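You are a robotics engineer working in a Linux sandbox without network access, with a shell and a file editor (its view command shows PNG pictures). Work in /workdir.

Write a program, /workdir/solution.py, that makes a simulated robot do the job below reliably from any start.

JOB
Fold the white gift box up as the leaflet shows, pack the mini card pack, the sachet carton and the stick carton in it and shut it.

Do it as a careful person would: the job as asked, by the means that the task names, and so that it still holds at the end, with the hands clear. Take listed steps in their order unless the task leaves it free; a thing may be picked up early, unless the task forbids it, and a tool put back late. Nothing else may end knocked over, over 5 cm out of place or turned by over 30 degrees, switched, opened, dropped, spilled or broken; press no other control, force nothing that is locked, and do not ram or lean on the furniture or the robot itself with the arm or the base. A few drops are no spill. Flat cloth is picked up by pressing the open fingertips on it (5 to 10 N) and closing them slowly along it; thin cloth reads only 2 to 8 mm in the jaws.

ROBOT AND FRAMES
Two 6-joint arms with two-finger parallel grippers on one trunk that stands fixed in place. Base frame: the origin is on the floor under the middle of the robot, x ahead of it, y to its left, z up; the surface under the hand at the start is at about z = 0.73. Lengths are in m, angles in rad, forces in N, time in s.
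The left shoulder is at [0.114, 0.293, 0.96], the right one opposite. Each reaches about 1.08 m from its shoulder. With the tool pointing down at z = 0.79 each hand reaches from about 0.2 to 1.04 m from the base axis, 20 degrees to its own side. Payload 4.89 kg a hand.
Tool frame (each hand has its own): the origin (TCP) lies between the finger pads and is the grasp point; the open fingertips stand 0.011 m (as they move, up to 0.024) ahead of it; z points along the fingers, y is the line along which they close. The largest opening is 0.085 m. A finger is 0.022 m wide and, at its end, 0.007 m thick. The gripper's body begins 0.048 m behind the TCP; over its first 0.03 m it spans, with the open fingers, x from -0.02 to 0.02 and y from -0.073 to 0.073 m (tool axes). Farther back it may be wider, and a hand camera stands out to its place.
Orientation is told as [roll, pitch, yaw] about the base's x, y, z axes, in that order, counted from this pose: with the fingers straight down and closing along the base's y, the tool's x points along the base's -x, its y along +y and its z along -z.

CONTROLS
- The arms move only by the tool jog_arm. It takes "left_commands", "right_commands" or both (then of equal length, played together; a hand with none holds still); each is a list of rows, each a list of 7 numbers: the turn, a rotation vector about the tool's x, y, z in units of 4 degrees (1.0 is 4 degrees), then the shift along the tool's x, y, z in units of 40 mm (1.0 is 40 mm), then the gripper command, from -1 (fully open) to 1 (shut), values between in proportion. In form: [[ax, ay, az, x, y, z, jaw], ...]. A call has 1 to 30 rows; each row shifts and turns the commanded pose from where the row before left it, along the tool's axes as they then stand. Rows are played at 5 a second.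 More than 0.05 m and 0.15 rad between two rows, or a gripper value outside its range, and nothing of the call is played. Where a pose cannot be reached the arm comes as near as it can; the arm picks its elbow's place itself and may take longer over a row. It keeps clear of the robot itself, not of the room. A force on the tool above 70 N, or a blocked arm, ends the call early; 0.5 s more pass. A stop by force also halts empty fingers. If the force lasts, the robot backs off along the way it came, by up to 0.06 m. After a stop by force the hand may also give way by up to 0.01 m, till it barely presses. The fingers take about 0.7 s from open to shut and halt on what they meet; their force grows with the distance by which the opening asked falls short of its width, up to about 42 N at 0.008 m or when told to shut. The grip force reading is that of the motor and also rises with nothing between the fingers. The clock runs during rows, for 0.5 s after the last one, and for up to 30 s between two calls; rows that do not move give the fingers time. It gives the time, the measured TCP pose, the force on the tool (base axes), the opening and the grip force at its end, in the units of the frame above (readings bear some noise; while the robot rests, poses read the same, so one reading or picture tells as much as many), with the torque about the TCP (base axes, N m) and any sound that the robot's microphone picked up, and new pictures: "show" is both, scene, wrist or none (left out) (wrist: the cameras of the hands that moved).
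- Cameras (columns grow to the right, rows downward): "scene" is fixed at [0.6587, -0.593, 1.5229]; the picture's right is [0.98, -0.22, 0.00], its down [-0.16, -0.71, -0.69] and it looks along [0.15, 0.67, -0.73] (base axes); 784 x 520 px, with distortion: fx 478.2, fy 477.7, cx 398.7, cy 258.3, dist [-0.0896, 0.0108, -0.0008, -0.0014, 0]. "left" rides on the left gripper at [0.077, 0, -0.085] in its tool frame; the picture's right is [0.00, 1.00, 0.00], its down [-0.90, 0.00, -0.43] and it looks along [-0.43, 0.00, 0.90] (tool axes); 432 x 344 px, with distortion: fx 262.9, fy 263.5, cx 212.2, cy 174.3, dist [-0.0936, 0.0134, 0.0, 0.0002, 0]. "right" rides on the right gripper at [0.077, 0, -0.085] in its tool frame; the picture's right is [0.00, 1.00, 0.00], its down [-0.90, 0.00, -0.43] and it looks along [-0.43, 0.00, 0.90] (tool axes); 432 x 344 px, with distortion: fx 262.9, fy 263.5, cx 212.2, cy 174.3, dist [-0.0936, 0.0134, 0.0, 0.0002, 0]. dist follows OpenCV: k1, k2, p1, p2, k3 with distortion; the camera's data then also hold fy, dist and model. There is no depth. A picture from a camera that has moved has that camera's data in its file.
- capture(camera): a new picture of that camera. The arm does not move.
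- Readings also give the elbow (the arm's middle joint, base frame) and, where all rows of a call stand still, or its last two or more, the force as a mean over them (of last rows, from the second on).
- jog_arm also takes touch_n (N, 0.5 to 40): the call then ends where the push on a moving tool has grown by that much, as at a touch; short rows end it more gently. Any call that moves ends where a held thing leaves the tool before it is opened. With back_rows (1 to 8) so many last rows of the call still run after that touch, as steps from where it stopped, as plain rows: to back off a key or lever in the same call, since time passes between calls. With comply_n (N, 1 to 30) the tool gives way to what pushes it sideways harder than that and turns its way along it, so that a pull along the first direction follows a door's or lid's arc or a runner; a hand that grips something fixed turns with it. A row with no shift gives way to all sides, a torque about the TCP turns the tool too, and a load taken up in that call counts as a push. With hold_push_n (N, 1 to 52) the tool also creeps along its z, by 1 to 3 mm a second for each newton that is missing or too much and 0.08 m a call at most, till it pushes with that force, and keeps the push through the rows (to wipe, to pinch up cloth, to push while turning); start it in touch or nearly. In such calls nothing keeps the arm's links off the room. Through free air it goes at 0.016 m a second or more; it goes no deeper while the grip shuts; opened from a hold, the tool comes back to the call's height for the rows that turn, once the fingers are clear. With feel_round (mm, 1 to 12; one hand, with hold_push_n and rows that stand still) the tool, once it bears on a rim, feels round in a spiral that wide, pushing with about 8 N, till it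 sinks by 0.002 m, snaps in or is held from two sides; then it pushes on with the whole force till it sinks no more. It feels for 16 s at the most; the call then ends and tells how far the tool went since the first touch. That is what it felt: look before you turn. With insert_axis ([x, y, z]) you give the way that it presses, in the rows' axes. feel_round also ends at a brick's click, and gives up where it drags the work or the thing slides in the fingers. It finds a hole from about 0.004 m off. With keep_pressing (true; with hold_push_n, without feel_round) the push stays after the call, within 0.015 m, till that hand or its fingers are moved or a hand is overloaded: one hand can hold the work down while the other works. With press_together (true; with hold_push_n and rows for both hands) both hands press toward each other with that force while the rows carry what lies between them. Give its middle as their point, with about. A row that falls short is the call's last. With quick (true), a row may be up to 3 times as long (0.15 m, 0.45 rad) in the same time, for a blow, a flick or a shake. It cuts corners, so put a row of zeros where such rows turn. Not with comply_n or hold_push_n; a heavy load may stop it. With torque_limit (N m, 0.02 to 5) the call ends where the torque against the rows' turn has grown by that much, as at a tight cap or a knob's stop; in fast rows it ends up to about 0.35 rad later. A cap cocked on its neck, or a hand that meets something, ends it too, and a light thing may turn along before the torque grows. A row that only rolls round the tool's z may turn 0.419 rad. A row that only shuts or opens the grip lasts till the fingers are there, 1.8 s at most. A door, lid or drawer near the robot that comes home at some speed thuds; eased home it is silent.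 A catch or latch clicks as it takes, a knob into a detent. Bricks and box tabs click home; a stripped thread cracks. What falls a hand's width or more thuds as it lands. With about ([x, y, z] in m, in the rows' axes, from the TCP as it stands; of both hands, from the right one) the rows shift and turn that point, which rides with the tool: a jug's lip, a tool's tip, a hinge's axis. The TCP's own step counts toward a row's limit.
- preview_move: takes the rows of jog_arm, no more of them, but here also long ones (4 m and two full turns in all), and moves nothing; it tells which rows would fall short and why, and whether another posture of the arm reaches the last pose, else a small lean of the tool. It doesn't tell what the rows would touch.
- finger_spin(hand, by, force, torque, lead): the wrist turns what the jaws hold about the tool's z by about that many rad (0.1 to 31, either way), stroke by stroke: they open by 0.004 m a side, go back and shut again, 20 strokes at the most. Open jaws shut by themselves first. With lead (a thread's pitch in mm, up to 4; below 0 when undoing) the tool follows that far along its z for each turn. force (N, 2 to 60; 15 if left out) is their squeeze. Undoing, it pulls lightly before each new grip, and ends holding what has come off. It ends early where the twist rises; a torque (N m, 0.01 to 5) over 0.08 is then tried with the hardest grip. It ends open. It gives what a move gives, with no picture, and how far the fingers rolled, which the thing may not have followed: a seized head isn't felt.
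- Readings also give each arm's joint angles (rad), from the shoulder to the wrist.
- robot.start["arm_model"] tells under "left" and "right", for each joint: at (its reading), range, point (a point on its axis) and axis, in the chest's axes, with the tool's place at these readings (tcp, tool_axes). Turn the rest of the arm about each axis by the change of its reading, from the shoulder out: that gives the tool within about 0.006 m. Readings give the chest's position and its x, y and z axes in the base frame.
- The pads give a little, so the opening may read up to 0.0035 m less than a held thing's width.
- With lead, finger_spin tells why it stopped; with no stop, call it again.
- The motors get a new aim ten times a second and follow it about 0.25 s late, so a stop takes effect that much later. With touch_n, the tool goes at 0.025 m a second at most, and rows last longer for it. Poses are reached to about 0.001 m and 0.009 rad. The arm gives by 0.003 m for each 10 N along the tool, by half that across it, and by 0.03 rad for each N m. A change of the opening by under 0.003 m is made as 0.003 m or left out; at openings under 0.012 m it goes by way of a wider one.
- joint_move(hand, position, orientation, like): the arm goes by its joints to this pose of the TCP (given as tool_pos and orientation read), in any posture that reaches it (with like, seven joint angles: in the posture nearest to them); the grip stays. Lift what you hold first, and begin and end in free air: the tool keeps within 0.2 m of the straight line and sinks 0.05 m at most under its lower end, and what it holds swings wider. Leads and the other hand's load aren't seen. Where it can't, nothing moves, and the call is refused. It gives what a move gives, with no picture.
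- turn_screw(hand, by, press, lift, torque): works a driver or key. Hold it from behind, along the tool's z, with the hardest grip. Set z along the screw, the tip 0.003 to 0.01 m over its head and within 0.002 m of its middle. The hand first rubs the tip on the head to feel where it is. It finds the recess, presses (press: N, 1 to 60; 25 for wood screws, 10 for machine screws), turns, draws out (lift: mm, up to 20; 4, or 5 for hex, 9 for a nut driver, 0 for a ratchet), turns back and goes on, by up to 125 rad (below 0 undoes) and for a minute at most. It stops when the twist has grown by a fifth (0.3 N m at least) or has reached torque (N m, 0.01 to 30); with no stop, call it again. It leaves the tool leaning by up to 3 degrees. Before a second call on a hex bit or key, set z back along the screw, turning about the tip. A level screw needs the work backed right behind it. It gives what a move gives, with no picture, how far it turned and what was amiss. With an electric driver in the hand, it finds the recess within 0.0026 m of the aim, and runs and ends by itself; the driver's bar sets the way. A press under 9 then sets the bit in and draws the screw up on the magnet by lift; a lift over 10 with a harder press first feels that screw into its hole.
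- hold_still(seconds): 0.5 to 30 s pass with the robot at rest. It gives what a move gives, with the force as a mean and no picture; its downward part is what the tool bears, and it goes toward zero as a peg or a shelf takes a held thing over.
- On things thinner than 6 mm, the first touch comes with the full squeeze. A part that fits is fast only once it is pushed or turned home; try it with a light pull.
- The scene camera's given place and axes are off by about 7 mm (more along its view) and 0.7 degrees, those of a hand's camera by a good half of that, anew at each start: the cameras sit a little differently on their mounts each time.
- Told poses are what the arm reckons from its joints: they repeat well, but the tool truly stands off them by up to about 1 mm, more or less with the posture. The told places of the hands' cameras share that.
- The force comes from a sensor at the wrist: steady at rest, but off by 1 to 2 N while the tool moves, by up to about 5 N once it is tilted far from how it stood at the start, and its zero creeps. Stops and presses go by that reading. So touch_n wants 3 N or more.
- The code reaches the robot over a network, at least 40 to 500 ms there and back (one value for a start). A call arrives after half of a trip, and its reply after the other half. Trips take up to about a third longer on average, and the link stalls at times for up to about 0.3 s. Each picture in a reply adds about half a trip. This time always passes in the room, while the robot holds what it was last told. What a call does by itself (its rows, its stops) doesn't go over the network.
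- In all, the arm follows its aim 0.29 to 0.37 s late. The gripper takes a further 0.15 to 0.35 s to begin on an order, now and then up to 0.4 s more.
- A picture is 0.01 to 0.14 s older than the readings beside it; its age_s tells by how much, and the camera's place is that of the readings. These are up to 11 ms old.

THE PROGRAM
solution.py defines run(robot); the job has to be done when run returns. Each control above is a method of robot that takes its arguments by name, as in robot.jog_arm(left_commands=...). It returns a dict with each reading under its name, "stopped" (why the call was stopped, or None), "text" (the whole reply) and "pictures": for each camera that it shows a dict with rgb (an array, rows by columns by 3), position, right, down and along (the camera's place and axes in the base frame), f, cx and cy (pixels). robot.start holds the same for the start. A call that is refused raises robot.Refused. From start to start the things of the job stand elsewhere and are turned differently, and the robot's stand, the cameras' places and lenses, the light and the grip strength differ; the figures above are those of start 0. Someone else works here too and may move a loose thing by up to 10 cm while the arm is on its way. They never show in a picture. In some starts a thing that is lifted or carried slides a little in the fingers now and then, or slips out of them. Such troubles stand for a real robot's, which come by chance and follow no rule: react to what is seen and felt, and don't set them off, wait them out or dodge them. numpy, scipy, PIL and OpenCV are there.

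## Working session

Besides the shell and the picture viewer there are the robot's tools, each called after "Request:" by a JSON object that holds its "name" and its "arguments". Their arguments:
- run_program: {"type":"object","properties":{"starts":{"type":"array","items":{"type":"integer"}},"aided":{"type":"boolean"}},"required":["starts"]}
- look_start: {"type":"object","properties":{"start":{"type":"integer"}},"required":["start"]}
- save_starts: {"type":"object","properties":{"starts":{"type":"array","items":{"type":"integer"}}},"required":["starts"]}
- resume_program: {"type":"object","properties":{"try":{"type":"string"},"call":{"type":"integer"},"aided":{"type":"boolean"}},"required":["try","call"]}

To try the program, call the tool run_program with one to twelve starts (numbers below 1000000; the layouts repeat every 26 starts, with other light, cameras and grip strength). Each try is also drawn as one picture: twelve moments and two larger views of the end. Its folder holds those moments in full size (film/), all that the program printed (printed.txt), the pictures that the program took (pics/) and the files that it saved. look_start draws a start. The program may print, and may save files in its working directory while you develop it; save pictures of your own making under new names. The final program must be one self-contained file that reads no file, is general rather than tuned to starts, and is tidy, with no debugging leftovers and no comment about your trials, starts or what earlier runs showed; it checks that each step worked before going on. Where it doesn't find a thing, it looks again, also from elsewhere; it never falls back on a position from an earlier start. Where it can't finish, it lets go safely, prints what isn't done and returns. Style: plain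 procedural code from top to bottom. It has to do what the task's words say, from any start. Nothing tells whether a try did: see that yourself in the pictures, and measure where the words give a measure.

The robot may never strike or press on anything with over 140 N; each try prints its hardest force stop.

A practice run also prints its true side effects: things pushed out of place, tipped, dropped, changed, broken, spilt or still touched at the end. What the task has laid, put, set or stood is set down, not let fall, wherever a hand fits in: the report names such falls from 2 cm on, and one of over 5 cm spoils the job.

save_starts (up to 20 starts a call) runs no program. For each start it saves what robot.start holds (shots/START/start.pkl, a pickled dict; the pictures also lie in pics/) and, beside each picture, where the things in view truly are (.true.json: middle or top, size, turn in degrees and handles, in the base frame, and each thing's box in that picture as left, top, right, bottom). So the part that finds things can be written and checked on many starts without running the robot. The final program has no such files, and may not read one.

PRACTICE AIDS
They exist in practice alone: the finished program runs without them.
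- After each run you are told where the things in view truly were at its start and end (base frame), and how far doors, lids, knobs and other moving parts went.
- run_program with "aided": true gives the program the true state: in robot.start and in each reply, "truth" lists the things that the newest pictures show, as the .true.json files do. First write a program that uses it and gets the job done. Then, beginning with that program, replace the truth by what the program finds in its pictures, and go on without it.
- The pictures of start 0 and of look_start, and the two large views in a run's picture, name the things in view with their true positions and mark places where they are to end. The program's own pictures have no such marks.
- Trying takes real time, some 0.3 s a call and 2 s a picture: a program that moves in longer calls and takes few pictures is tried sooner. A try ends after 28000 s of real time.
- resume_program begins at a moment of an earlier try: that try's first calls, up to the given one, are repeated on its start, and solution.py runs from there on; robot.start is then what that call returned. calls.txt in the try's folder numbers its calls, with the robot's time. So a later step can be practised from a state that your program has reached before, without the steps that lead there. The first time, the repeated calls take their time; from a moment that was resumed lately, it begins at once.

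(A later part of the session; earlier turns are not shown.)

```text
truly, parts that move: white gift box right back ear turns from 90 (shut) to 0 (open) degrees: 0 at the start, -36.5 to 156.5 on the way, 89.5 at the end; white gift box right lid wing turns from 90 (shut) to 0 (open) degrees: 0 at the start, 0 to 161.3 on the way, 95 at the end; white gift box right front ear turns from 90 (shut) to 0 (open) degrees: -0 at the start, -36.5 to 153.9 on the way, 89.6 at the end; white gift box right side turns from 90 (shut) to 0 (open) degrees: 0 at the start, 0 to 149.1 on the way, 89.4 at the end; white gift box back wall turns from 90 (shut) to 0 (open) degrees: -0 at the start, -0.1 to 90.4 on the way, 87.8 at the end; white gift box lid turns from 90 (shut) to 0 (open) degrees: 0 at the start, -0.5 to 91.2 on the way, 91 at the end; white gift box lid flap turns from 90 (shut) to 0 (open) degrees: 0 at the start, 0 to 134.6 on the way, 88.7 at the end; white gift box inner wall turns from 90 (shut) to 0 (open) degrees: -0 at the start, -0 to 109.4 on the way, 90.7 at the end
The box is folded, packed and shut.

start 5214: the program ran to its end; ended at 810 s after 294 calls; force stops 0; side effects: none; picture: runs/081_start5214/film.png
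truly, at the start (base frame, m): white gift box middle [0.734, 0.149, 0.731], turned -169.0 degrees; mini card pack middle [0.688, 0.512, 0.742], turned -163.0 degrees; white gift box inside top [0.735, 0.148, 0.733], turned -169.0 degrees; sachet carton middle [0.711, 0.435, 0.742], turned -164.0 degrees; stick carton middle [0.669, 0.576, 0.742], turned -162.0 degrees; white gift box right back ear middle [0.628, 0.018, 0.731], turned to 0.0 degrees (shut 90.0, open 0.0); white gift box right side middle [0.606, 0.124, 0.731], turned to 0.0 degrees (shut 90.0, open 0.0); white gift box right lid wing middle [0.66, -0.089, 0.731], turned to 0.0 degrees (shut 90.0, open 0.0); white gift box back wall middle [0.756, 0.041, 0.731], turned to -0.0 degrees (shut 90.0, open 0.0); gift tray middle [0.692, 0.5, 0.736], turned -163.0 degrees; white gift box right front ear middle [0.585, 0.229, 0.731], turned to -0.0 degrees (shut 90.0, open 0.0); white gift box lid middle [0.777, -0.063, 0.731], turned to 0.0 degrees (shut 90.0, open 0.0); white gift box lid flap middle [0.797, -0.162, 0.731], turned to 0.0 degrees (shut 90.0, open 0.0); white gift box front wall middle [0.713, 0.258, 0.731], turned to -0.0 degrees (shut 90.0, open 0.0)
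truly, at the end (base frame, m): white gift box middle [0.69, -0.03, 0.731], turned -180.0 degrees; mini card pack middle [0.735, -0.027, 0.741], turned 180.0 degrees; white gift box inside top [0.69, -0.031, 0.733], turned -180.0 degrees; sachet carton middle [0.646, -0.027, 0.741], turned -180.0 degrees; stick carton middle [0.687, -0.086, 0.741], turned 180.0 degrees; white gift box lid middle [0.69, -0.037, 0.789], turned to 92.6 degrees (shut 90.0, open 0.0); white gift box wall top middle [0.689, 0.049, 0.789], turned to 93.6 degrees (shut 90.0, open 0.0); white gift box left lid wing middle [0.785, -0.033, 0.766], turned to 94.8 degrees (shut 90.0, open 0.0); white gift box left side middle [0.792, -0.029, 0.761], turned to 89.6 degrees (shut 90.0, open 0.0); white gift box lid flap middle [0.69, 0.041, 0.764], turned to 87.2 degrees (shut 90.0, open 0.0); white gift box left back ear middle [0.763, -0.108, 0.761], turned to 89.5 degrees (shut 90.0, open 0.0); white gift box inner wall middle [0.689, 0.045, 0.761], turned to 85.7 degrees (shut 90.0, open 0.0); white gift box back wall middle [0.69, -0.112, 0.761], turned to 87.9 degrees (shut 90.0, open 0.0); white gift box front wall middle [0.689, 0.052, 0.761], turned to 89.5 degrees (shut 90.0, open 0.0); white gift box right lid wing middle [0.595, -0.034, 0.766], turned to 96.1 degrees (shut 90.0, open 0.0); white gift box right back ear middle [0.618, -0.109, 0.761], turned to 89.5 degrees (shut 90.0, open 0.0)
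truly, parts that move: white gift box right back ear turns from 90 (shut) to 0 (open) degrees: 0 at the start, -34.8 to 155.5 on the way, 89.5 at the end; white gift box right side turns from 90 (shut) to 0 (open) degrees: 0 at the start, 0 to 148.7 on the way, 89.6 at the end; white gift box right lid wing turns from 90 (shut) to 0 (open) degrees: 0 at the start, 0 to 163.2 on the way, 96.1 at the end; white gift box back wall turns from 90 (shut) to 0 (open) degrees: -0 at the start, -0.1 to 90.4 on the way, 87.9 at the end; white gift box right front ear turns from 90 (shut) to 0 (open) degrees: -0 at the start, -34.8 to 155.6 on the way, 89.6 at the end; white gift box lid turns from 90 (shut) to 0 (open) degrees: 0 at the start, -0.5 to 92.6 on the way, 92.6 at the end; white gift box lid flap turns from 90 (shut) to 0 (open) degrees: 0 at the start, 0 to 134.9 on the way, 87.2 at the end; white gift box front wall turns from 90 (shut) to 0 (open) degrees: -0 at the start, -0 to 90.4 on the way, 89.5 at the end
The box is folded, packed and shut.

start 5215: the program ran to its end; ended at 829 s after 287 calls; force stops 0; side effects: none; picture: runs/081_start5215/film.png
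truly, at the start (base frame, m): white gift box middle [0.769, 0.062, 0.731], turned 168.0 degrees; mini card pack middle [0.879, 0.327, 0.742], turned -105.0 degrees; white gift box inside top [0.768, 0.06, 0.733], turned 168.0 degrees; sachet carton middle [0.956, 0.305, 0.742], turned -106.0 degrees; stick carton middle [0.815, 0.344, 0.742], turned -104.0 degrees; white gift box right lid wing middle [0.607, -0.129, 0.731], turned to 0.0 degrees (shut 90.0, open 0.0); white gift box right back ear middle [0.619, -0.017, 0.731], turned to 0.0 degrees (shut 90.0, open 0.0); white gift box lid middle [0.725, -0.15, 0.731], turned to 0.0 degrees (shut 90.0, open 0.0); white gift box lid flap middle [0.704, -0.249, 0.731], turned to 0.0 degrees (shut 90.0, open 0.0); white gift box back wall middle [0.746, -0.047, 0.731], turned to -0.0 degrees (shut 90.0, open 0.0); white gift box right side middle [0.641, 0.088, 0.731], turned to 0.0 degrees (shut 90.0, open 0.0); white gift box left lid wing middle [0.841, -0.177, 0.731], turned to 0.0 degrees (shut 90.0, open 0.0); white gift box left back ear middle [0.874, -0.07, 0.731], turned to 0.0 degrees (shut 90.0, open 0.0); white gift box right front ear middle [0.663, 0.194, 0.731], turned to -0.0 degrees (shut 90.0, open 0.0)
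truly, at the end (base frame, m): white gift box middle [0.688, -0.027, 0.731], turned -180.0 degrees; mini card pack middle [0.734, -0.022, 0.741], turned -179.0 degrees; white gift box inside top [0.688, -0.028, 0.733], turned -180.0 degrees; sachet carton middle [0.643, -0.022, 0.741], turned -179.0 degrees; stick carton middle [0.69, -0.081, 0.741], turned -179.0 degrees; white gift box lid middle [0.688, -0.034, 0.789], turned to 92.6 degrees (shut 90.0, open 0.0); white gift box wall top middle [0.687, 0.052, 0.789], turned to 90.5 degrees (shut 90.0, open 0.0); white gift box left lid wing middle [0.783, -0.03, 0.766], turned to 94.5 degrees (shut 90.0, open 0.0); white gift box left side middle [0.79, -0.026, 0.761], turned to 89.5 degrees (shut 90.0, open 0.0); white gift box left back ear middle [0.761, -0.105, 0.761], turned to 89.5 degrees (shut 90.0, open 0.0); white gift box lid flap middle [0.687, 0.043, 0.764], turned to 87.2 degrees (shut 90.0, open 0.0); white gift box back wall middle [0.689, -0.109, 0.761], turned to 87.9 degrees (shut 90.0, open 0.0); white gift box inner wall middle [0.687, 0.048, 0.761], turned to 88.8 degrees (shut 90.0, open 0.0); white gift box front wall middle [0.687, 0.055, 0.761], turned to 89.5 degrees (shut 90.0, open 0.0); white gift box right lid wing middle [0.594, -0.031, 0.767], turned to 97.8 degrees (shut 90.0, open 0.0); white gift box right back ear middle [0.616, -0.106, 0.761], turned to 89.5 degrees (shut 90.0, open 0.0)
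truly, parts that move: white gift box right lid wing turns from 90 (shut) to 0 (open) degrees: 0 at the start, 0 to 165.7 on the way, 97.8 at the end; white gift box right back ear turns from 90 (shut) to 0 (open) degrees: 0 at the start, -31.8 to 155.2 on the way, 89.5 at the end; white gift box lid turns from 90 (shut) to 0 (open) degrees: 0 at the start, -0.4 to 92.6 on the way, 92.6 at the end; white gift box lid flap turns from 90 (shut) to 0 (open) degrees: 0 at the start, 0 to 134.2 on the way, 87.2 at the end; white gift box back wall turns from 90 (shut) to 0 (open) degrees: -0 at the start, -0.1 to 90.4 on the way, 87.9 at the end; white gift box right side turns from 90 (shut) to 0 (open) degrees: 0 at the start, 0 to 148 on the way, 89.4 at the end; white gift box left lid wing turns from 90 (shut) to 0 (open) degrees: 0 at the start, 0 to 160.3 on the way, 94.5 at the end; white gift box left back ear turns from 90 (shut) to 0 (open) degrees: 0 at the start, -27.9 to 153.9 on the way, 89.5 at the end
The box is folded, packed and shut.

start 5216: the program ran to its end; ended at 817 s after 295 calls; force stops 0; side effects: none; picture: runs/081_start5216/film.png
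truly, at the start (base frame, m): white gift box middle [0.779, 0.104, 0.731], turned 165.0 degrees; mini card pack middle [0.727, 0.496, 0.742], turned 94.0 degrees; white gift box inside top [0.778, 0.103, 0.733], turned 165.0 degrees; sachet carton middle [0.647, 0.491, 0.742], turned 93.0 degrees; stick carton middle [0.794, 0.5, 0.742], turned 95.0 degrees; white gift box right back ear middle [0.625, 0.034, 0.731], turned to 0.0 degrees (shut 90.0, open 0.0); white gift box right lid wing middle [0.606, -0.077, 0.731], turned to 0.0 degrees (shut 90.0, open 0.0); gift tray middle [0.715, 0.496, 0.736], turned 94.0 degrees; white gift box right side middle [0.652, 0.138, 0.731], turned to 0.0 degrees (shut 90.0, open 0.0); white gift box right front ear middle [0.68, 0.242, 0.731], turned to -0.0 degrees (shut 90.0, open 0.0); white gift box lid middle [0.723, -0.104, 0.731], turned to 0.0 degrees (shut 90.0, open 0.0); white gift box back wall middle [0.75, -0.003, 0.731], turned to -0.0 degrees (shut 90.0, open 0.0); white gift box lid flap middle [0.696, -0.202, 0.731], turned to 0.0 degrees (shut 90.0, open 0.0); white gift box inner wall middle [0.824, 0.273, 0.731], turned to -0.0 degrees (shut 90.0, open 0.0); white gift box left lid wing middle [0.837, -0.139, 0.731], turned to 0.0 degrees (shut 90.0, open 0.0); white gift box wall top middle [0.816, 0.243, 0.731], turned to -0.0 degrees (shut 90.0, open 0.0)
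truly, at the end (base frame, m): white gift box middle [0.69, -0.032, 0.731], turned -180.0 degrees; mini card pack middle [0.734, -0.027, 0.741], turned 0.0 degrees; white gift box inside top [0.69, -0.033, 0.733], turned -180.0 degrees; sachet carton middle [0.646, -0.028, 0.741], turned 0.0 degrees; stick carton middle [0.692, -0.086, 0.741], turned 0.0 degrees; white gift box lid middle [0.69, -0.039, 0.791], turned to 91.3 degrees (shut 90.0, open 0.0); white gift box wall top middle [0.69, 0.047, 0.789], turned to 91.5 degrees (shut 90.0, open 0.0); white gift box left lid wing middle [0.785, -0.035, 0.768], turned to 95.5 degrees (shut 90.0, open 0.0); white gift box left side middle [0.792, -0.031, 0.761], turned to 89.4 degrees (shut 90.0, open 0.0); white gift box lid flap middle [0.69, 0.039, 0.767], turned to 88.4 degrees (shut 90.0, open 0.0); white gift box left back ear middle [0.763, -0.11, 0.761], turned to 89.5 degrees (shut 90.0, open 0.0); white gift box inner wall middle [0.69, 0.043, 0.761], turned to 87.8 degrees (shut 90.0, open 0.0); white gift box back wall middle [0.691, -0.114, 0.761], turned to 87.8 degrees (shut 90.0, open 0.0); white gift box front wall middle [0.69, 0.05, 0.761], turned to 89.5 degrees (shut 90.0, open 0.0); white gift box right lid wing middle [0.596, -0.035, 0.768], turned to 96.2 degrees (shut 90.0, open 0.0); white gift box right back ear middle [0.618, -0.11, 0.761], turned to 89.5 degrees (shut 90.0, open 0.0)
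truly, parts that move: white gift box right back ear turns from 90 (shut) to 0 (open) degrees: 0 at the start, -37 to 155.8 on the way, 89.5 at the end; white gift box right lid wing turns from 90 (shut) to 0 (open) degrees: 0 at the start, 0 to 163.5 on the way, 96.2 at the end; white gift box right side turns from 90 (shut) to 0 (open) degrees: 0 at the start, 0 to 149.2 on the way, 89.4 at the end; white gift box right front ear turns from 90 (shut) to 0 (open) degrees: -0 at the start, -37 to 153.7 on the way, 89.6 at the end; white gift box lid turns from 90 (shut) to 0 (open) degrees: 0 at the start, -0.6 to 91.6 on the way, 91.3 at the end; white gift box back wall turns from 90 (shut) to 0 (open) degrees: -0 at the start, -0.1 to 90.4 on the way, 87.8 at the end; white gift box lid flap turns from 90 (shut) to 0 (open) degrees: 0 at the start, 0 to 134.4 on the way, 88.4 at the end; white gift box inner wall turns from 90 (shut) to 0 (open) degrees: -0 at the start, -0 to 109.1 on the way, 87.8 at the end
The box is folded, packed and shut.

start 5217: the program ran to its end; ended at 893 s after 302 calls; force stops 0; side effects: none; picture: runs/081_start5217/film.png
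truly, at the start (base frame, m): white gift box middle [0.796, 0.04, 0.731], turned -173.0 degrees; mini card pack middle [0.813, 0.372, 0.742], turned 15.0 degrees; white gift box inside top [0.797, 0.038, 0.733], turned -173.0 degrees; sachet carton middle [0.792, 0.449, 0.742], turned 14.0 degrees; stick carton middle [0.831, 0.307, 0.742], turned 16.0 degrees; white gift box right back ear middle [0.679, -0.082, 0.731], turned to 0.0 degrees (shut 90.0, open 0.0); white gift box right side middle [0.667, 0.025, 0.731], turned to 0.0 degrees (shut 90.0, open 0.0); white gift box right lid wing middle [0.703, -0.192, 0.731], turned to 0.0 degrees (shut 90.0, open 0.0); white gift box right front ear middle [0.654, 0.132, 0.731], turned to -0.0 degrees (shut 90.0, open 0.0); white gift box back wall middle [0.809, -0.07, 0.731], turned to -0.0 degrees (shut 90.0, open 0.0); white gift box lid middle [0.822, -0.175, 0.731], turned to 0.0 degrees (shut 90.0, open 0.0); white gift box lid flap middle [0.833, -0.275, 0.731], turned to 0.0 degrees (shut 90.0, open 0.0); white gift box front wall middle [0.783, 0.15, 0.731], turned to -0.0 degrees (shut 90.0, open 0.0)
truly, at the end (base frame, m): white gift box middle [0.691, -0.031, 0.731], turned -180.0 degrees; mini card pack middle [0.736, -0.026, 0.741], turned -1.0 degrees; white gift box inside top [0.691, -0.032, 0.733], turned -180.0 degrees; sachet carton middle [0.648, -0.025, 0.741], turned 0.0 degrees; stick carton middle [0.688, -0.084, 0.741], turned 1.0 degrees; white gift box lid middle [0.691, -0.038, 0.788], turned to 93.4 degrees (shut 90.0, open 0.0); white gift box wall top middle [0.691, 0.048, 0.79], turned to 88.3 degrees (shut 90.0, open 0.0); white gift box left side middle [0.792, -0.031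, 0.761], turned to 89.5 degrees (shut 90.0, open 0.0); white gift box lid flap middle [0.691, 0.04, 0.761], turned to 86.5 degrees (shut 90.0, open 0.0); white gift box left back ear middle [0.763, -0.109, 0.761], turned to 89.6 degrees (shut 90.0, open 0.0); white gift box inner wall middle [0.691, 0.044, 0.761], turned to 91.0 degrees (shut 90.0, open 0.0); white gift box front wall middle [0.691, 0.051, 0.761], turned to 89.5 degrees (shut 90.0, open 0.0); white gift box back wall middle [0.691, -0.113, 0.761], turned to 87.9 degrees (shut 90.0, open 0.0); white gift box right lid wing middle [0.596, -0.035, 0.765], turned to 96.2 degrees (shut 90.0, open 0.0); white gift box right front ear middle [0.618, 0.048, 0.761], turned to 89.6 degrees (shut 90.0, open 0.0); white gift box right back ear middle [0.618, -0.109, 0.761], turned to 89.5 degrees (shut 90.0, open 0.0)
truly, parts that move: white gift box right back ear turns from 90 (shut) to 0 (open) degrees: 0 at the start, -37.2 to 155.2 on the way, 89.5 at the end; white gift box right side turns from 90 (shut) to 0 (open) degrees: 0 at the start, 0 to 149.2 on the way, 89.5 at the end; white gift box right lid wing turns from 90 (shut) to 0 (open) degrees: 0 at the start, 0 to 163 on the way, 96.2 at the end; white gift box right front ear turns from 90 (shut) to 0 (open) degrees: -0 at the start, -37.3 to 156.2 on the way, 89.6 at the end; white gift box back wall turns from 90 (shut) to 0 (open) degrees: -0 at the start, -0.1 to 90.4 on the way, 87.9 at the end; white gift box lid turns from 90 (shut) to 0 (open) degrees: 0 at the start, -0.4 to 93.4 on the way, 93.4 at the end; white gift box lid flap turns from 90 (shut) to 0 (open) degrees: 0 at the start, 0 to 135.2 on the way, 86.5 at the end; white gift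 box front wall turns from 90 (shut) to 0 (open) degrees: -0 at the start, -0 to 90.5 on the way, 89.5 at the end
The box is folded, packed and shut.

start 5218: the program ran to its end; ended at 813 s after 288 calls; force stops 0; side effects: none; picture: runs/081_start5218/film.png
truly, at the start (base frame, m): white gift box middle [0.812, 0.048, 0.731], turned 159.0 degrees; mini card pack middle [0.806, 0.445, 0.742], turned 151.0 degrees; white gift box inside top [0.811, 0.046, 0.733], turned 159.0 degrees; sachet carton middle [0.768, 0.376, 0.742], turned 150.0 degrees; stick carton middle [0.839, 0.504, 0.742], turned 152.0 degrees; white gift box right lid wing middle [0.62, -0.113, 0.731], turned to 0.0 degrees (shut 90.0, open 0.0); white gift box lid middle [0.733, -0.154, 0.731], turned to 0.0 degrees (shut 90.0, open 0.0); white gift box lid flap middle [0.696, -0.248, 0.731], turned to -0.0 degrees (shut 90.0, open 0.0); white gift box right back ear middle [0.651, -0.005, 0.731], turned to 0.0 degrees (shut 90.0, open 0.0); white gift box back wall middle [0.771, -0.056, 0.731], turned to -0.0 degrees (shut 90.0, open 0.0); white gift box left lid wing middle [0.843, -0.201, 0.731], turned to 0.0 degrees (shut 90.0, open 0.0); white gift box right side middle [0.69, 0.095, 0.731], turned to 0.0 degrees (shut 90.0, open 0.0); white gift box left back ear middle [0.894, -0.1, 0.731], turned to 0.0 degrees (shut 90.0, open 0.0); white gift box left side middle [0.934, 0.0, 0.731], turned to 0.0 degrees (shut 90.0, open 0.0); white gift box right front ear middle [0.73, 0.195, 0.731], turned to -0.0 degrees (shut 90.0, open 0.0); white gift box front wall middle [0.852, 0.151, 0.731], turned to -0.0 degrees (shut 90.0, open 0.0)
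truly, at the end (base frame, m): white gift box middle [0.739, -0.032, 0.731], turned 180.0 degrees; mini card pack middle [0.782, -0.03, 0.741], turned 179.0 degrees; white gift box inside top [0.739, -0.033, 0.733], turned 180.0 degrees; sachet carton middle [0.695, -0.029, 0.741], turned 180.0 degrees; stick carton middle [0.736, -0.089, 0.741], turned 179.0 degrees; white gift box lid middle [0.739, -0.039, 0.79], turned to 92.0 degrees (shut 90.0, open 0.0); white gift box wall top middle [0.739, 0.047, 0.79], turned to 86.6 degrees (shut 90.0, open 0.0); white gift box left lid wing middle [0.834, -0.036, 0.767], turned to 94.3 degrees (shut 90.0, open 0.0); white gift box back wall middle [0.738, -0.114, 0.761], turned to 87.8 degrees (shut 90.0, open 0.0); white gift box lid flap middle [0.739, 0.039, 0.765], turned to 87.8 degrees (shut 90.0, open 0.0); white gift box left back ear middle [0.81, -0.111, 0.761], turned to 89.5 degrees (shut 90.0, open 0.0); white gift box left side middle [0.84, -0.032, 0.761], turned to 89.6 degrees (shut 90.0, open 0.0); white gift box inner wall middle [0.739, 0.043, 0.761], turned to 92.7 degrees (shut 90.0, open 0.0); white gift box right lid wing middle [0.644, -0.035, 0.767], turned to 94.9 degrees (shut 90.0, open 0.0); white gift box front wall middle [0.739, 0.05, 0.761], turned to 89.5 degrees (shut 90.0, open 0.0); white gift box right back ear middle [0.666, -0.11, 0.761], turned to 89.5 degrees (shut 90.0, open 0.0)
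truly, parts that move: white gift box right lid wing turns from 90 (shut) to 0 (open) degrees: 0 at the start, 0 to 161.2 on the way, 94.9 at the end; white gift box lid turns from 90 (shut) to 0 (open) degrees: 0 at the start, -0.6 to 92 on the way, 92 at the end; white gift box lid flap turns from 90 (shut) to 0 (open) degrees: -0 at the start, -0 to 134.2 on the way, 87.8 at the end; white gift box right back ear turns from 90 (shut) to 0 (open) degrees: 0 at the start, -39 to 156 on the way, 89.5 at the end; white gift box back wall turns from 90 (shut) to 0 (open) degrees: -0 at the start, -0.2 to 90.4 on the way, 87.8 at the end; white gift box left lid wing turns from 90 (shut) to 0 (open) degrees: 0 at the start, 0 to 160.5 on the way, 94.3 at the end; white gift box right side turns from 90 (shut) to 0 (open) degrees: 0 at the start, 0 to 149.7 on the way, 89.5 at the end; white gift box left back ear turns from 90 (shut) to 0 (open) degrees: 0 at the start, -27.9 to 152.2 on the way, 89.5 at the end
The box is folded, packed and shut.

start 5219: the program ran to its end; ended at 896 s after 292 calls; force stops 0; side effects: none; picture: runs/081_start5219/film.png
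truly, at the start (base frame, m): white gift box middle [0.78, 0.064, 0.731], turned 176.0 degrees; mini card pack middle [0.841, 0.441, 0.742], turned 130.0 degrees; white gift box inside top [0.78, 0.062, 0.733], turned 176.0 degrees; sachet carton middle [0.779, 0.39, 0.742], turned 129.0 degrees; stick carton middle [0.892, 0.484, 0.742], turned 131.0 degrees; white gift box right lid wing middle [0.645, -0.147, 0.731], turned to 0.0 degrees (shut 90.0, open 0.0); white gift box right back ear middle [0.642, -0.034, 0.731], turned to 0.0 degrees (shut 90.0, open 0.0); white gift box lid middle [0.764, -0.152, 0.731], turned to 0.0 degrees (shut 90.0, open 0.0); white gift box back wall middle [0.772, -0.047, 0.731], turned to -0.0 degrees (shut 90.0, open 0.0); white gift box right side middle [0.65, 0.073, 0.731], turned to 0.0 degrees (shut 90.0, open 0.0); white gift box lid flap middle [0.757, -0.253, 0.731], turned to 0.0 degrees (shut 90.0, open 0.0); white gift box left lid wing middle [0.883, -0.164, 0.731], turned to 0.0 degrees (shut 90.0, open 0.0); white gift box right front ear middle [0.658, 0.181, 0.731], turned to -0.0 degrees (shut 90.0, open 0.0); white gift box left back ear middle [0.903, -0.053, 0.731], turned to 0.0 degrees (shut 90.0, open 0.0); white gift box front wall middle [0.789, 0.174, 0.731], turned to -0.0 degrees (shut 90.0, open 0.0); white gift box left side middle [0.911, 0.054, 0.731], turned to 0.0 degrees (shut 90.0, open 0.0)
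truly, at the end (base frame, m): white gift box middle [0.738, -0.033, 0.731], turned 180.0 degrees; mini card pack middle [0.783, -0.03, 0.741], turned 179.0 degrees; white gift box inside top [0.738, -0.034, 0.733], turned 180.0 degrees; sachet carton middle [0.693, -0.028, 0.741], turned 180.0 degrees; stick carton middle [0.735, -0.087, 0.741], turned 179.0 degrees; white gift box lid middle [0.738, -0.04, 0.79], turned to 92.1 degrees (shut 90.0, open 0.0); white gift box wall top middle [0.739, 0.046, 0.79], turned to 85.6 degrees (shut 90.0, open 0.0); white gift box left lid wing middle [0.833, -0.037, 0.767], turned to 94.5 degrees (shut 90.0, open 0.0); white gift box back wall middle [0.738, -0.115, 0.761], turned to 87.8 degrees (shut 90.0, open 0.0); white gift box lid flap middle [0.739, 0.038, 0.765], turned to 87.7 degrees (shut 90.0, open 0.0); white gift box left back ear middle [0.81, -0.112, 0.761], turned to 89.5 degrees (shut 90.0, open 0.0); white gift box left side middle [0.84, -0.033, 0.761], turned to 89.4 degrees (shut 90.0, open 0.0); white gift box inner wall middle [0.739, 0.042, 0.761], turned to 93.7 degrees (shut 90.0, open 0.0); white gift box front wall middle [0.739, 0.049, 0.761], turned to 89.5 degrees (shut 90.0, open 0.0); white gift box right lid wing middle [0.643, -0.036, 0.767], turned to 94.2 degrees (shut 90.0, open 0.0); white gift box right back ear middle [0.665, -0.111, 0.761], turned to 89.5 degrees (shut 90.0, open 0.0)
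truly, parts that move: white gift box right lid wing turns from 90 (shut) to 0 (open) degrees: 0 at the start, 0 to 159.6 on the way, 94.2 at the end; white gift box right back ear turns from 90 (shut) to 0 (open) degrees: 0 at the start, -44.2 to 155.8 on the way, 89.5 at the end; white gift box lid turns from 90 (shut) to 0 (open) degrees: 0 at the start, -0.5 to 92.2 on the way, 92.1 at the end; white gift box back wall turns from 90 (shut) to 0 (open) degrees: -0 at the start, -0.2 to 90.4 on the way, 87.8 at the end; white gift box right side turns from 90 (shut) to 0 (open) degrees: 0 at the start, 0 to 151 on the way, 89.4 at the end; white gift box lid flap turns from 90 (shut) to 0 (open) degrees: 0 at the start, 0 to 132.8 on the way, 87.7 at the end; white gift box left lid wing turns from 90 (shut) to 0 (open) degrees: 0 at the start, 0 to 160.3 on the way, 94.5 at the end; white gift box right front ear turns from 90 (shut) to 0 (open) degrees: -0 at the start, -44.3 to 153.4 on the way, 89.6 at the end
The box is folded, packed and shut.

start 5220: the program ran to its end; ended at 819 s after 291 calls; force stops 0; side effects: none; picture: runs/081_start5220/film.png
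truly, at the start (base frame, m): white gift box middle [0.515, -0.587, 0.731], turned 153.0 degrees; mini card pack middle [0.755, -0.301, 0.742], turned 55.0 degrees; white gift box inside top [0.514, -0.588, 0.733], turned 153.0 degrees; sachet carton middle [0.689, -0.255, 0.742], turned 54.0 degrees; stick carton middle [0.81, -0.339, 0.742], turned 56.0 degrees; white gift box front wall middle [0.566, -0.488, 0.731], turned to -0.0 degrees (shut 90.0, open 0.0); white gift box right side middle [0.399, -0.527, 0.731], turned to 0.0 degrees (shut 90.0, open 0.0); white gift box back wall middle [0.464, -0.685, 0.731], turned to -0.0 degrees (shut 90.0, open 0.0); white gift box wall top middle [0.581, -0.46, 0.731], turned to -0.0 degrees (shut 90.0, open 0.0); white gift box right front ear middle [0.449, -0.431, 0.731], turned to -0.0 degrees (shut 90.0, open 0.0); white gift box right back ear middle [0.35, -0.622, 0.731], turned to 0.0 degrees (shut 90.0, open 0.0); white gift box left side middle [0.631, -0.647, 0.731], turned to 0.0 degrees (shut 90.0, open 0.0); white gift box inner wall middle [0.596, -0.431, 0.731], turned to -0.0 degrees (shut 90.0, open 0.0); white gift box left front ear middle [0.68, -0.551, 0.731], turned to -0.0 degrees (shut 90.0, open 0.0); white gift box left back ear middle [0.581, -0.742, 0.731], turned to 0.0 degrees (shut 90.0, open 0.0); white gift box lid middle [0.415, -0.779, 0.731], turned to 0.0 degrees (shut 90.0, open 0.0)
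truly, at the end (base frame, m): white gift box inside top [0.563, -0.41, 0.733], turned 135.0 degrees; sachet carton middle [0.536, -0.377, 0.741], turned -45.0 degrees; white gift box lid middle [0.56, -0.414, 0.789], turned to 92.5 degrees (shut 90.0, open 0.0); white gift box wall top middle [0.62, -0.354, 0.79], turned to 89.7 degrees (shut 90.0, open 0.0); white gift box left side middle [0.636, -0.481, 0.761], turned to 89.5 degrees (shut 90.0, open 0.0); white gift box lid flap middle [0.614, -0.36, 0.764], turned to 87.3 degrees (shut 90.0, open 0.0); white gift box back wall middle [0.506, -0.468, 0.761], turned to 87.9 degrees (shut 90.0, open 0.0); white gift box inner wall middle [0.617, -0.356, 0.761], turned to 89.6 degrees (shut 90.0, open 0.0); white gift box front wall middle [0.622, -0.351, 0.761], turned to 89.5 degrees (shut 90.0, open 0.0); white gift box right lid wing middle [0.495, -0.345, 0.767], turned to 95.3 degrees (shut 90.0, open 0.0); white gift box right side middle [0.493, -0.337, 0.761], turned to 89.5 degrees (shut 90.0, open 0.0); gift tray middle [0.745, -0.294, 0.736], turned 55.0 degrees; box leaflet middle [0.754, -0.821, 0.863], turned -130.0 degrees
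truly, parts that move: white gift box front wall turns from 90 (shut) to 0 (open) degrees: -0 at the start, -0 to 90.4 on the way, 89.5 at the end; white gift box right side turns from 90 (shut) to 0 (open) degrees: 0 at the start, 0 to 147 on the way, 89.5 at the end; white gift box back wall turns from 90 (shut) to 0 (open) degrees: -0 at the start, -0.1 to 90.4 on the way, 87.9 at the end; white gift box wall top turns from 90 (shut) to 0 (open) degrees: -0 at the start, -0 to 97.8 on the way, 89.7 at the end; white gift box right front ear turns from 90 (shut) to 0 (open) degrees: -0 at the start, -27.9 to 156.7 on the way, 89.6 at the end; white gift box right back ear turns from 90 (shut) to 0 (open) degrees: 0 at the start, -27.9 to 158.2 on the way, 89.5 at the end; white gift box left side turns from 90 (shut) to 0 (open) degrees: 0 at the start, 0 to 148.2 on the way, 89.5 at the end; white gift box inner wall turns from 90 (shut) to 0 (open) degrees: -0 at the start, -0 to 109.2 on the way, 89.6 at the end
The box is folded, packed and shut.

start 5222: the program ran to its end; ended at 861 s after 306 calls; force stops 0; side effects: none; picture: runs/081_start5222/film.png
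truly, at the start (base frame, m): white gift box middle [0.756, -0.331, 0.731], turned 134.0 degrees; mini card pack middle [0.932, -0.037, 0.742], turned -39.0 degrees; white gift box inside top [0.755, -0.332, 0.733], turned 134.0 degrees; sachet carton middle [0.983, 0.025, 0.742], turned -40.0 degrees; stick carton middle [0.89, -0.088, 0.742], turned -38.0 degrees; white gift box right back ear middle [0.588, -0.312, 0.731], turned to 0.0 degrees (shut 90.0, open 0.0); white gift box back wall middle [0.677, -0.408, 0.731], turned to -0.0 degrees (shut 90.0, open 0.0); white gift box right lid wing middle [0.515, -0.398, 0.731], turned to 0.0 degrees (shut 90.0, open 0.0); white gift box right side middle [0.666, -0.237, 0.731], turned to 0.0 degrees (shut 90.0, open 0.0); white gift box lid middle [0.601, -0.481, 0.731], turned to 0.0 degrees (shut 90.0, open 0.0); white gift box left back ear middle [0.77, -0.5, 0.731], turned to 0.0 degrees (shut 90.0, open 0.0); white gift box left lid wing middle [0.681, -0.569, 0.731], turned to 0.0 degrees (shut 90.0, open 0.0); white gift box lid flap middle [0.528, -0.551, 0.731], turned to 0.0 degrees (shut 90.0, open 0.0); white gift box right front ear middle [0.743, -0.162, 0.731], turned to -0.0 degrees (shut 90.0, open 0.0); white gift box left side middle [0.847, -0.425, 0.731], turned to 0.0 degrees (shut 90.0, open 0.0); white gift box front wall middle [0.836, -0.254, 0.731], turned to -0.0 degrees (shut 90.0, open 0.0)
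truly, at the end (base frame, m): white gift box middle [0.658, -0.316, 0.731], turned 135.0 degrees; mini card pack middle [0.693, -0.347, 0.741], turned -45.0 degrees; sachet carton middle [0.631, -0.283, 0.741], turned -45.0 degrees; white gift box lid middle [0.653, -0.321, 0.789], turned to 92.4 degrees (shut 90.0, open 0.0); white gift box wall top middle [0.714, -0.261, 0.79], turned to 87.8 degrees (shut 90.0, open 0.0); white gift box left lid wing middle [0.723, -0.386, 0.767], turned to 94.7 degrees (shut 90.0, open 0.0); white gift box left side middle [0.73, -0.388, 0.761], turned to 89.6 degrees (shut 90.0, open 0.0); white gift box lid flap middle [0.708, -0.267, 0.764], turned to 87.4 degrees (shut 90.0, open 0.0); white gift box back wall middle [0.6, -0.375, 0.761], turned to 87.9 degrees (shut 90.0, open 0.0); white gift box inner wall middle [0.711, -0.264, 0.761], turned to 91.5 degrees (shut 90.0, open 0.0); white gift box front wall middle [0.716, -0.259, 0.761], turned to 89.5 degrees (shut 90.0, open 0.0); white gift box right lid wing middle [0.589, -0.252, 0.767], turned to 95.7 degrees (shut 90.0, open 0.0); white gift box right front ear middle [0.663, -0.21, 0.761], turned to 89.6 degrees (shut 90.0, open 0.0); white gift box right side middle [0.586, -0.244, 0.761], turned to 89.4 degrees (shut 90.0, open 0.0); gift tray middle [0.94, -0.028, 0.736], turned -39.0 degrees; box leaflet middle [0.952, -0.561, 0.863], turned -133.0 degrees
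truly, parts that move: white gift box right back ear turns from 90 (shut) to 0 (open) degrees: 0 at the start, -28.1 to 157.9 on the way, 89.8 at the end; white gift box back wall turns from 90 (shut) to 0 (open) degrees: -0 at the start, -0.3 to 90.4 on the way, 87.9 at the end; white gift box right lid wing turns from 90 (shut) to 0 (open) degrees: 0 at the start, 0 to 162.3 on the way, 95.7 at the end; white gift box right side turns from 90 (shut) to 0 (open) degrees: 0 at the start, 0 to 147.1 on the way, 89.4 at the end; white gift box lid turns from 90 (shut) to 0 (open) degrees: 0 at the start, -0.4 to 92.4 on the way, 92.4 at the end; white gift box left back ear turns from 90 (shut) to 0 (open) degrees: 0 at the start, -33.1 to 151.5 on the way, 89.5 at the end; white gift box left lid wing turns from 90 (shut) to 0 (open) degrees: 0 at the start, 0 to 160.7 on the way, 94.7 at the end; white gift box lid flap turns from 90 (shut) to 0 (open) degrees: 0 at the start, 0 to 132.5 on the way, 87.4 at the end
The box is folded, packed and shut.

start 5224: the program ran to its end; ended at 1089 s after 382 calls; force stops 0; side effects: none; picture: runs/081_start5224/film.png
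truly, at the start (base frame, m): white gift box middle [0.792, 0.102, 0.731], turned 179.0 degrees; mini card pack middle [0.895, 0.46, 0.742], turned 160.0 degrees; white gift box inside top [0.792, 0.1, 0.733], turned 179.0 degrees; sachet carton middle [0.867, 0.385, 0.742], turned 159.0 degrees; stick carton middle [0.919, 0.523, 0.742], turned 161.0 degrees; white gift box right lid wing middle [0.67, -0.117, 0.731], turned to 0.0 degrees (shut 90.0, open 0.0); white gift box right back ear middle [0.66, -0.004, 0.731], turned to 0.0 degrees (shut 90.0, open 0.0); white gift box right front ear middle [0.663, 0.211, 0.731], turned to -0.0 degrees (shut 90.0, open 0.0); white gift box right side middle [0.661, 0.103, 0.731], turned to 0.0 degrees (shut 90.0, open 0.0); white gift box lid middle [0.789, -0.115, 0.731], turned to 0.0 degrees (shut 90.0, open 0.0); white gift box back wall middle [0.79, -0.009, 0.731], turned to -0.0 degrees (shut 90.0, open 0.0); white gift box lid flap middle [0.788, -0.216, 0.731], turned to 0.0 degrees (shut 90.0, open 0.0); white gift box inner wall middle [0.794, 0.277, 0.731], turned to -0.0 degrees (shut 90.0, open 0.0); white gift box wall top middle [0.794, 0.245, 0.731], turned to -0.0 degrees (shut 90.0, open 0.0); white gift box front wall middle [0.793, 0.212, 0.731], turned to -0.0 degrees (shut 90.0, open 0.0)
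truly, at the end (base frame, m): white gift box middle [0.69, -0.033, 0.731], turned 180.0 degrees; mini card pack middle [0.733, -0.031, 0.741], turned 180.0 degrees; white gift box inside top [0.69, -0.035, 0.733], turned 180.0 degrees; sachet carton middle [0.643, -0.029, 0.741], turned 179.0 degrees; stick carton middle [0.702, -0.047, 0.757], turned 178.0 degrees; white gift box lid middle [0.69, -0.04, 0.789], turned to 92.4 degrees (shut 90.0, open 0.0); white gift box wall top middle [0.69, 0.045, 0.789], turned to 91.2 degrees (shut 90.0, open 0.0); white gift box left lid wing middle [0.785, -0.037, 0.767], turned to 95.1 degrees (shut 90.0, open 0.0); white gift box left side middle [0.791, -0.034, 0.761], turned to 89.6 degrees (shut 90.0, open 0.0); white gift box lid flap middle [0.69, 0.037, 0.764], turned to 87.4 degrees (shut 90.0, open 0.0); white gift box left back ear middle [0.761, -0.112, 0.761], turned to 89.5 degrees (shut 90.0, open 0.0); white gift box inner wall middle [0.69, 0.042, 0.761], turned to 88.1 degrees (shut 90.0, open 0.0); white gift box back wall middle [0.689, -0.116, 0.761], turned to 87.9 degrees (shut 90.0, open 0.0); white gift box front wall middle [0.69, 0.049, 0.761], turned to 89.5 degrees (shut 90.0, open 0.0); white gift box right lid wing middle [0.595, -0.036, 0.767], turned to 95.5 degrees (shut 90.0, open 0.0); white gift box right back ear middle [0.617, -0.111, 0.761], turned to 89.5 degrees (shut 90.0, open 0.0)
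truly, parts that move: white gift box right lid wing turns from 90 (shut) to 0 (open) degrees: 0 at the start, 0 to 161.4 on the way, 95.5 at the end; white gift box right back ear turns from 90 (shut) to 0 (open) degrees: 0 at the start, -29.9 to 155.7 on the way, 89.5 at the end; white gift box right front ear turns from 90 (shut) to 0 (open) degrees: -0 at the start, -29.9 to 154.6 on the way, 89.6 at the end; white gift box right side turns from 90 (shut) to 0 (open) degrees: 0 at the start, 0 to 147.5 on the way, 89.6 at the end; white gift box lid turns from 90 (shut) to 0 (open) degrees: 0 at the start, -0.5 to 92.5 on the way, 92.4 at the end; white gift box back wall turns from 90 (shut) to 0 (open) degrees: -0 at the start, -0.1 to 90.4 on the way, 87.9 at the end; white gift box lid flap turns from 90 (shut) to 0 (open) degrees: 0 at the start, 0 to 135.7 on the way, 87.4 at the end; white gift box inner wall turns from 90 (shut) to 0 (open) degrees: -0 at the start, -0 to 108.7 on the way, 88.1 at the end
Trouble: the item slipped out of the fingers
Trouble: the stick carton is not in the fingers
Trouble: the stick carton is not in the fingers
Trouble: the stick carton is not in the fingers
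Trouble: the stick carton is not in the fingers
The box is folded, packed and shut.
```

```bash
cd /workdir; ls runs/081_start5224/pics/*.png | tail -42 | xargs -n1 basename | tr '\n' ' '; grep -n "" runs/081_start5224/calls.txt | sed -n '285,345p' | cut -c1-170; python -c "
from PIL import Image
import glob
fs=[sorted(glob.glob(f'runs/081_start{s}/pics/*.png'))[-2] for s in (5220,5222,5224)]+[sorted(glob.glob('runs/081_start5224/pics/*.png'))[-1]]
im=Image.new('RGB',(864,688))
for i,f in enumerate(fs): im.paste(Image.open(f),(432*(i%2),344*(i//2)))
im.save('/tmp/m.png')"
```

```text
305_left.png 307_left.png 309_left.png 312_left.png 317_left.png 319_left.png 321_left.png 323_left.png 325_left.png 327_left.png 329_left.png 331_left.png 333_left.png 339_left.png 341_left.png 343_left.png 345_left.png 347_left.png 349_left.png 351_left.png 353_left.png 355_left.png 360_left.png 363_left.png 365_left.png 367_left.png 369_left.png 371_left.png 373_left.png 375_left.png 377_left.png 382_left.png 384_left.png 386_left.png 388_left.png 390_left.png 393_left.png 395_left.png 397_left.png 399_left.png 402_right.png 433_right.png 285:285 877.0 s jog_arm
286:286 877.5 s capture
287:287 880.6 s jog_arm
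288:288 885.4 s jog_arm
289:289 887.3 s jog_arm
290:290 892.2 s jog_arm
291:291 892.7 s capture
292:292 895.9 s jog_arm
293:293 896.3 s capture
294:294 898.6 s jog_arm
295:295 899.0 s capture
296:296 901.2 s jog_arm
297:297 901.7 s capture
298:298 904.7 s jog_arm
299:299 905.2 s capture
300:300 907.3 s jog_arm
301:301 907.8 s capture
302:302 911.7 s jog_arm
303:303 912.1 s capture
304:304 914.3 s jog_arm
305:305 914.7 s capture
306:306 917.7 s jog_arm
307:307 918.1 s capture
308:308 920.7 s jog_arm
309:309 924.6 s jog_arm
310:310 926.9 s jog_arm
311:311 929.7 s jog_arm
312:312 930.1 s capture
313:313 933.3 s jog_arm
314:314 933.8 s capture
315:315 936.1 s jog_arm
316:316 936.5 s capture
317:317 938.7 s jog_arm
318:318 939.2 s capture
319:319 942.2 s jog_arm
320:320 942.7 s capture
321:321 944.9 s jog_arm
322:322 945.3 s capture
323:323 949.3 s jog_arm
324:324 949.8 s capture
325:325 952.0 s jog_arm
326:326 952.5 s capture
327:327 955.5 s jog_arm
328:328 955.9 s capture
329:329 958.5 s jog_arm
330:330 963.2 s jog_arm
331:331 965.4 s jog_arm
332:332 968.1 s jog_arm
333:333 968.6 s capture
334:334 971.8 s jog_arm
335:335 972.3 s capture
336:336 974.7 s jog_arm
337:337 975.1 s capture
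338:338 977.3 s jog_arm
339:339 977.8 s capture
340:340 980.7 s jog_arm
341:341 981.2 s capture
342:342 983.4 s jog_arm
343:343 983.8 s capture
344:344 987.8 s jog_arm
345:345 988.2 s capture
```

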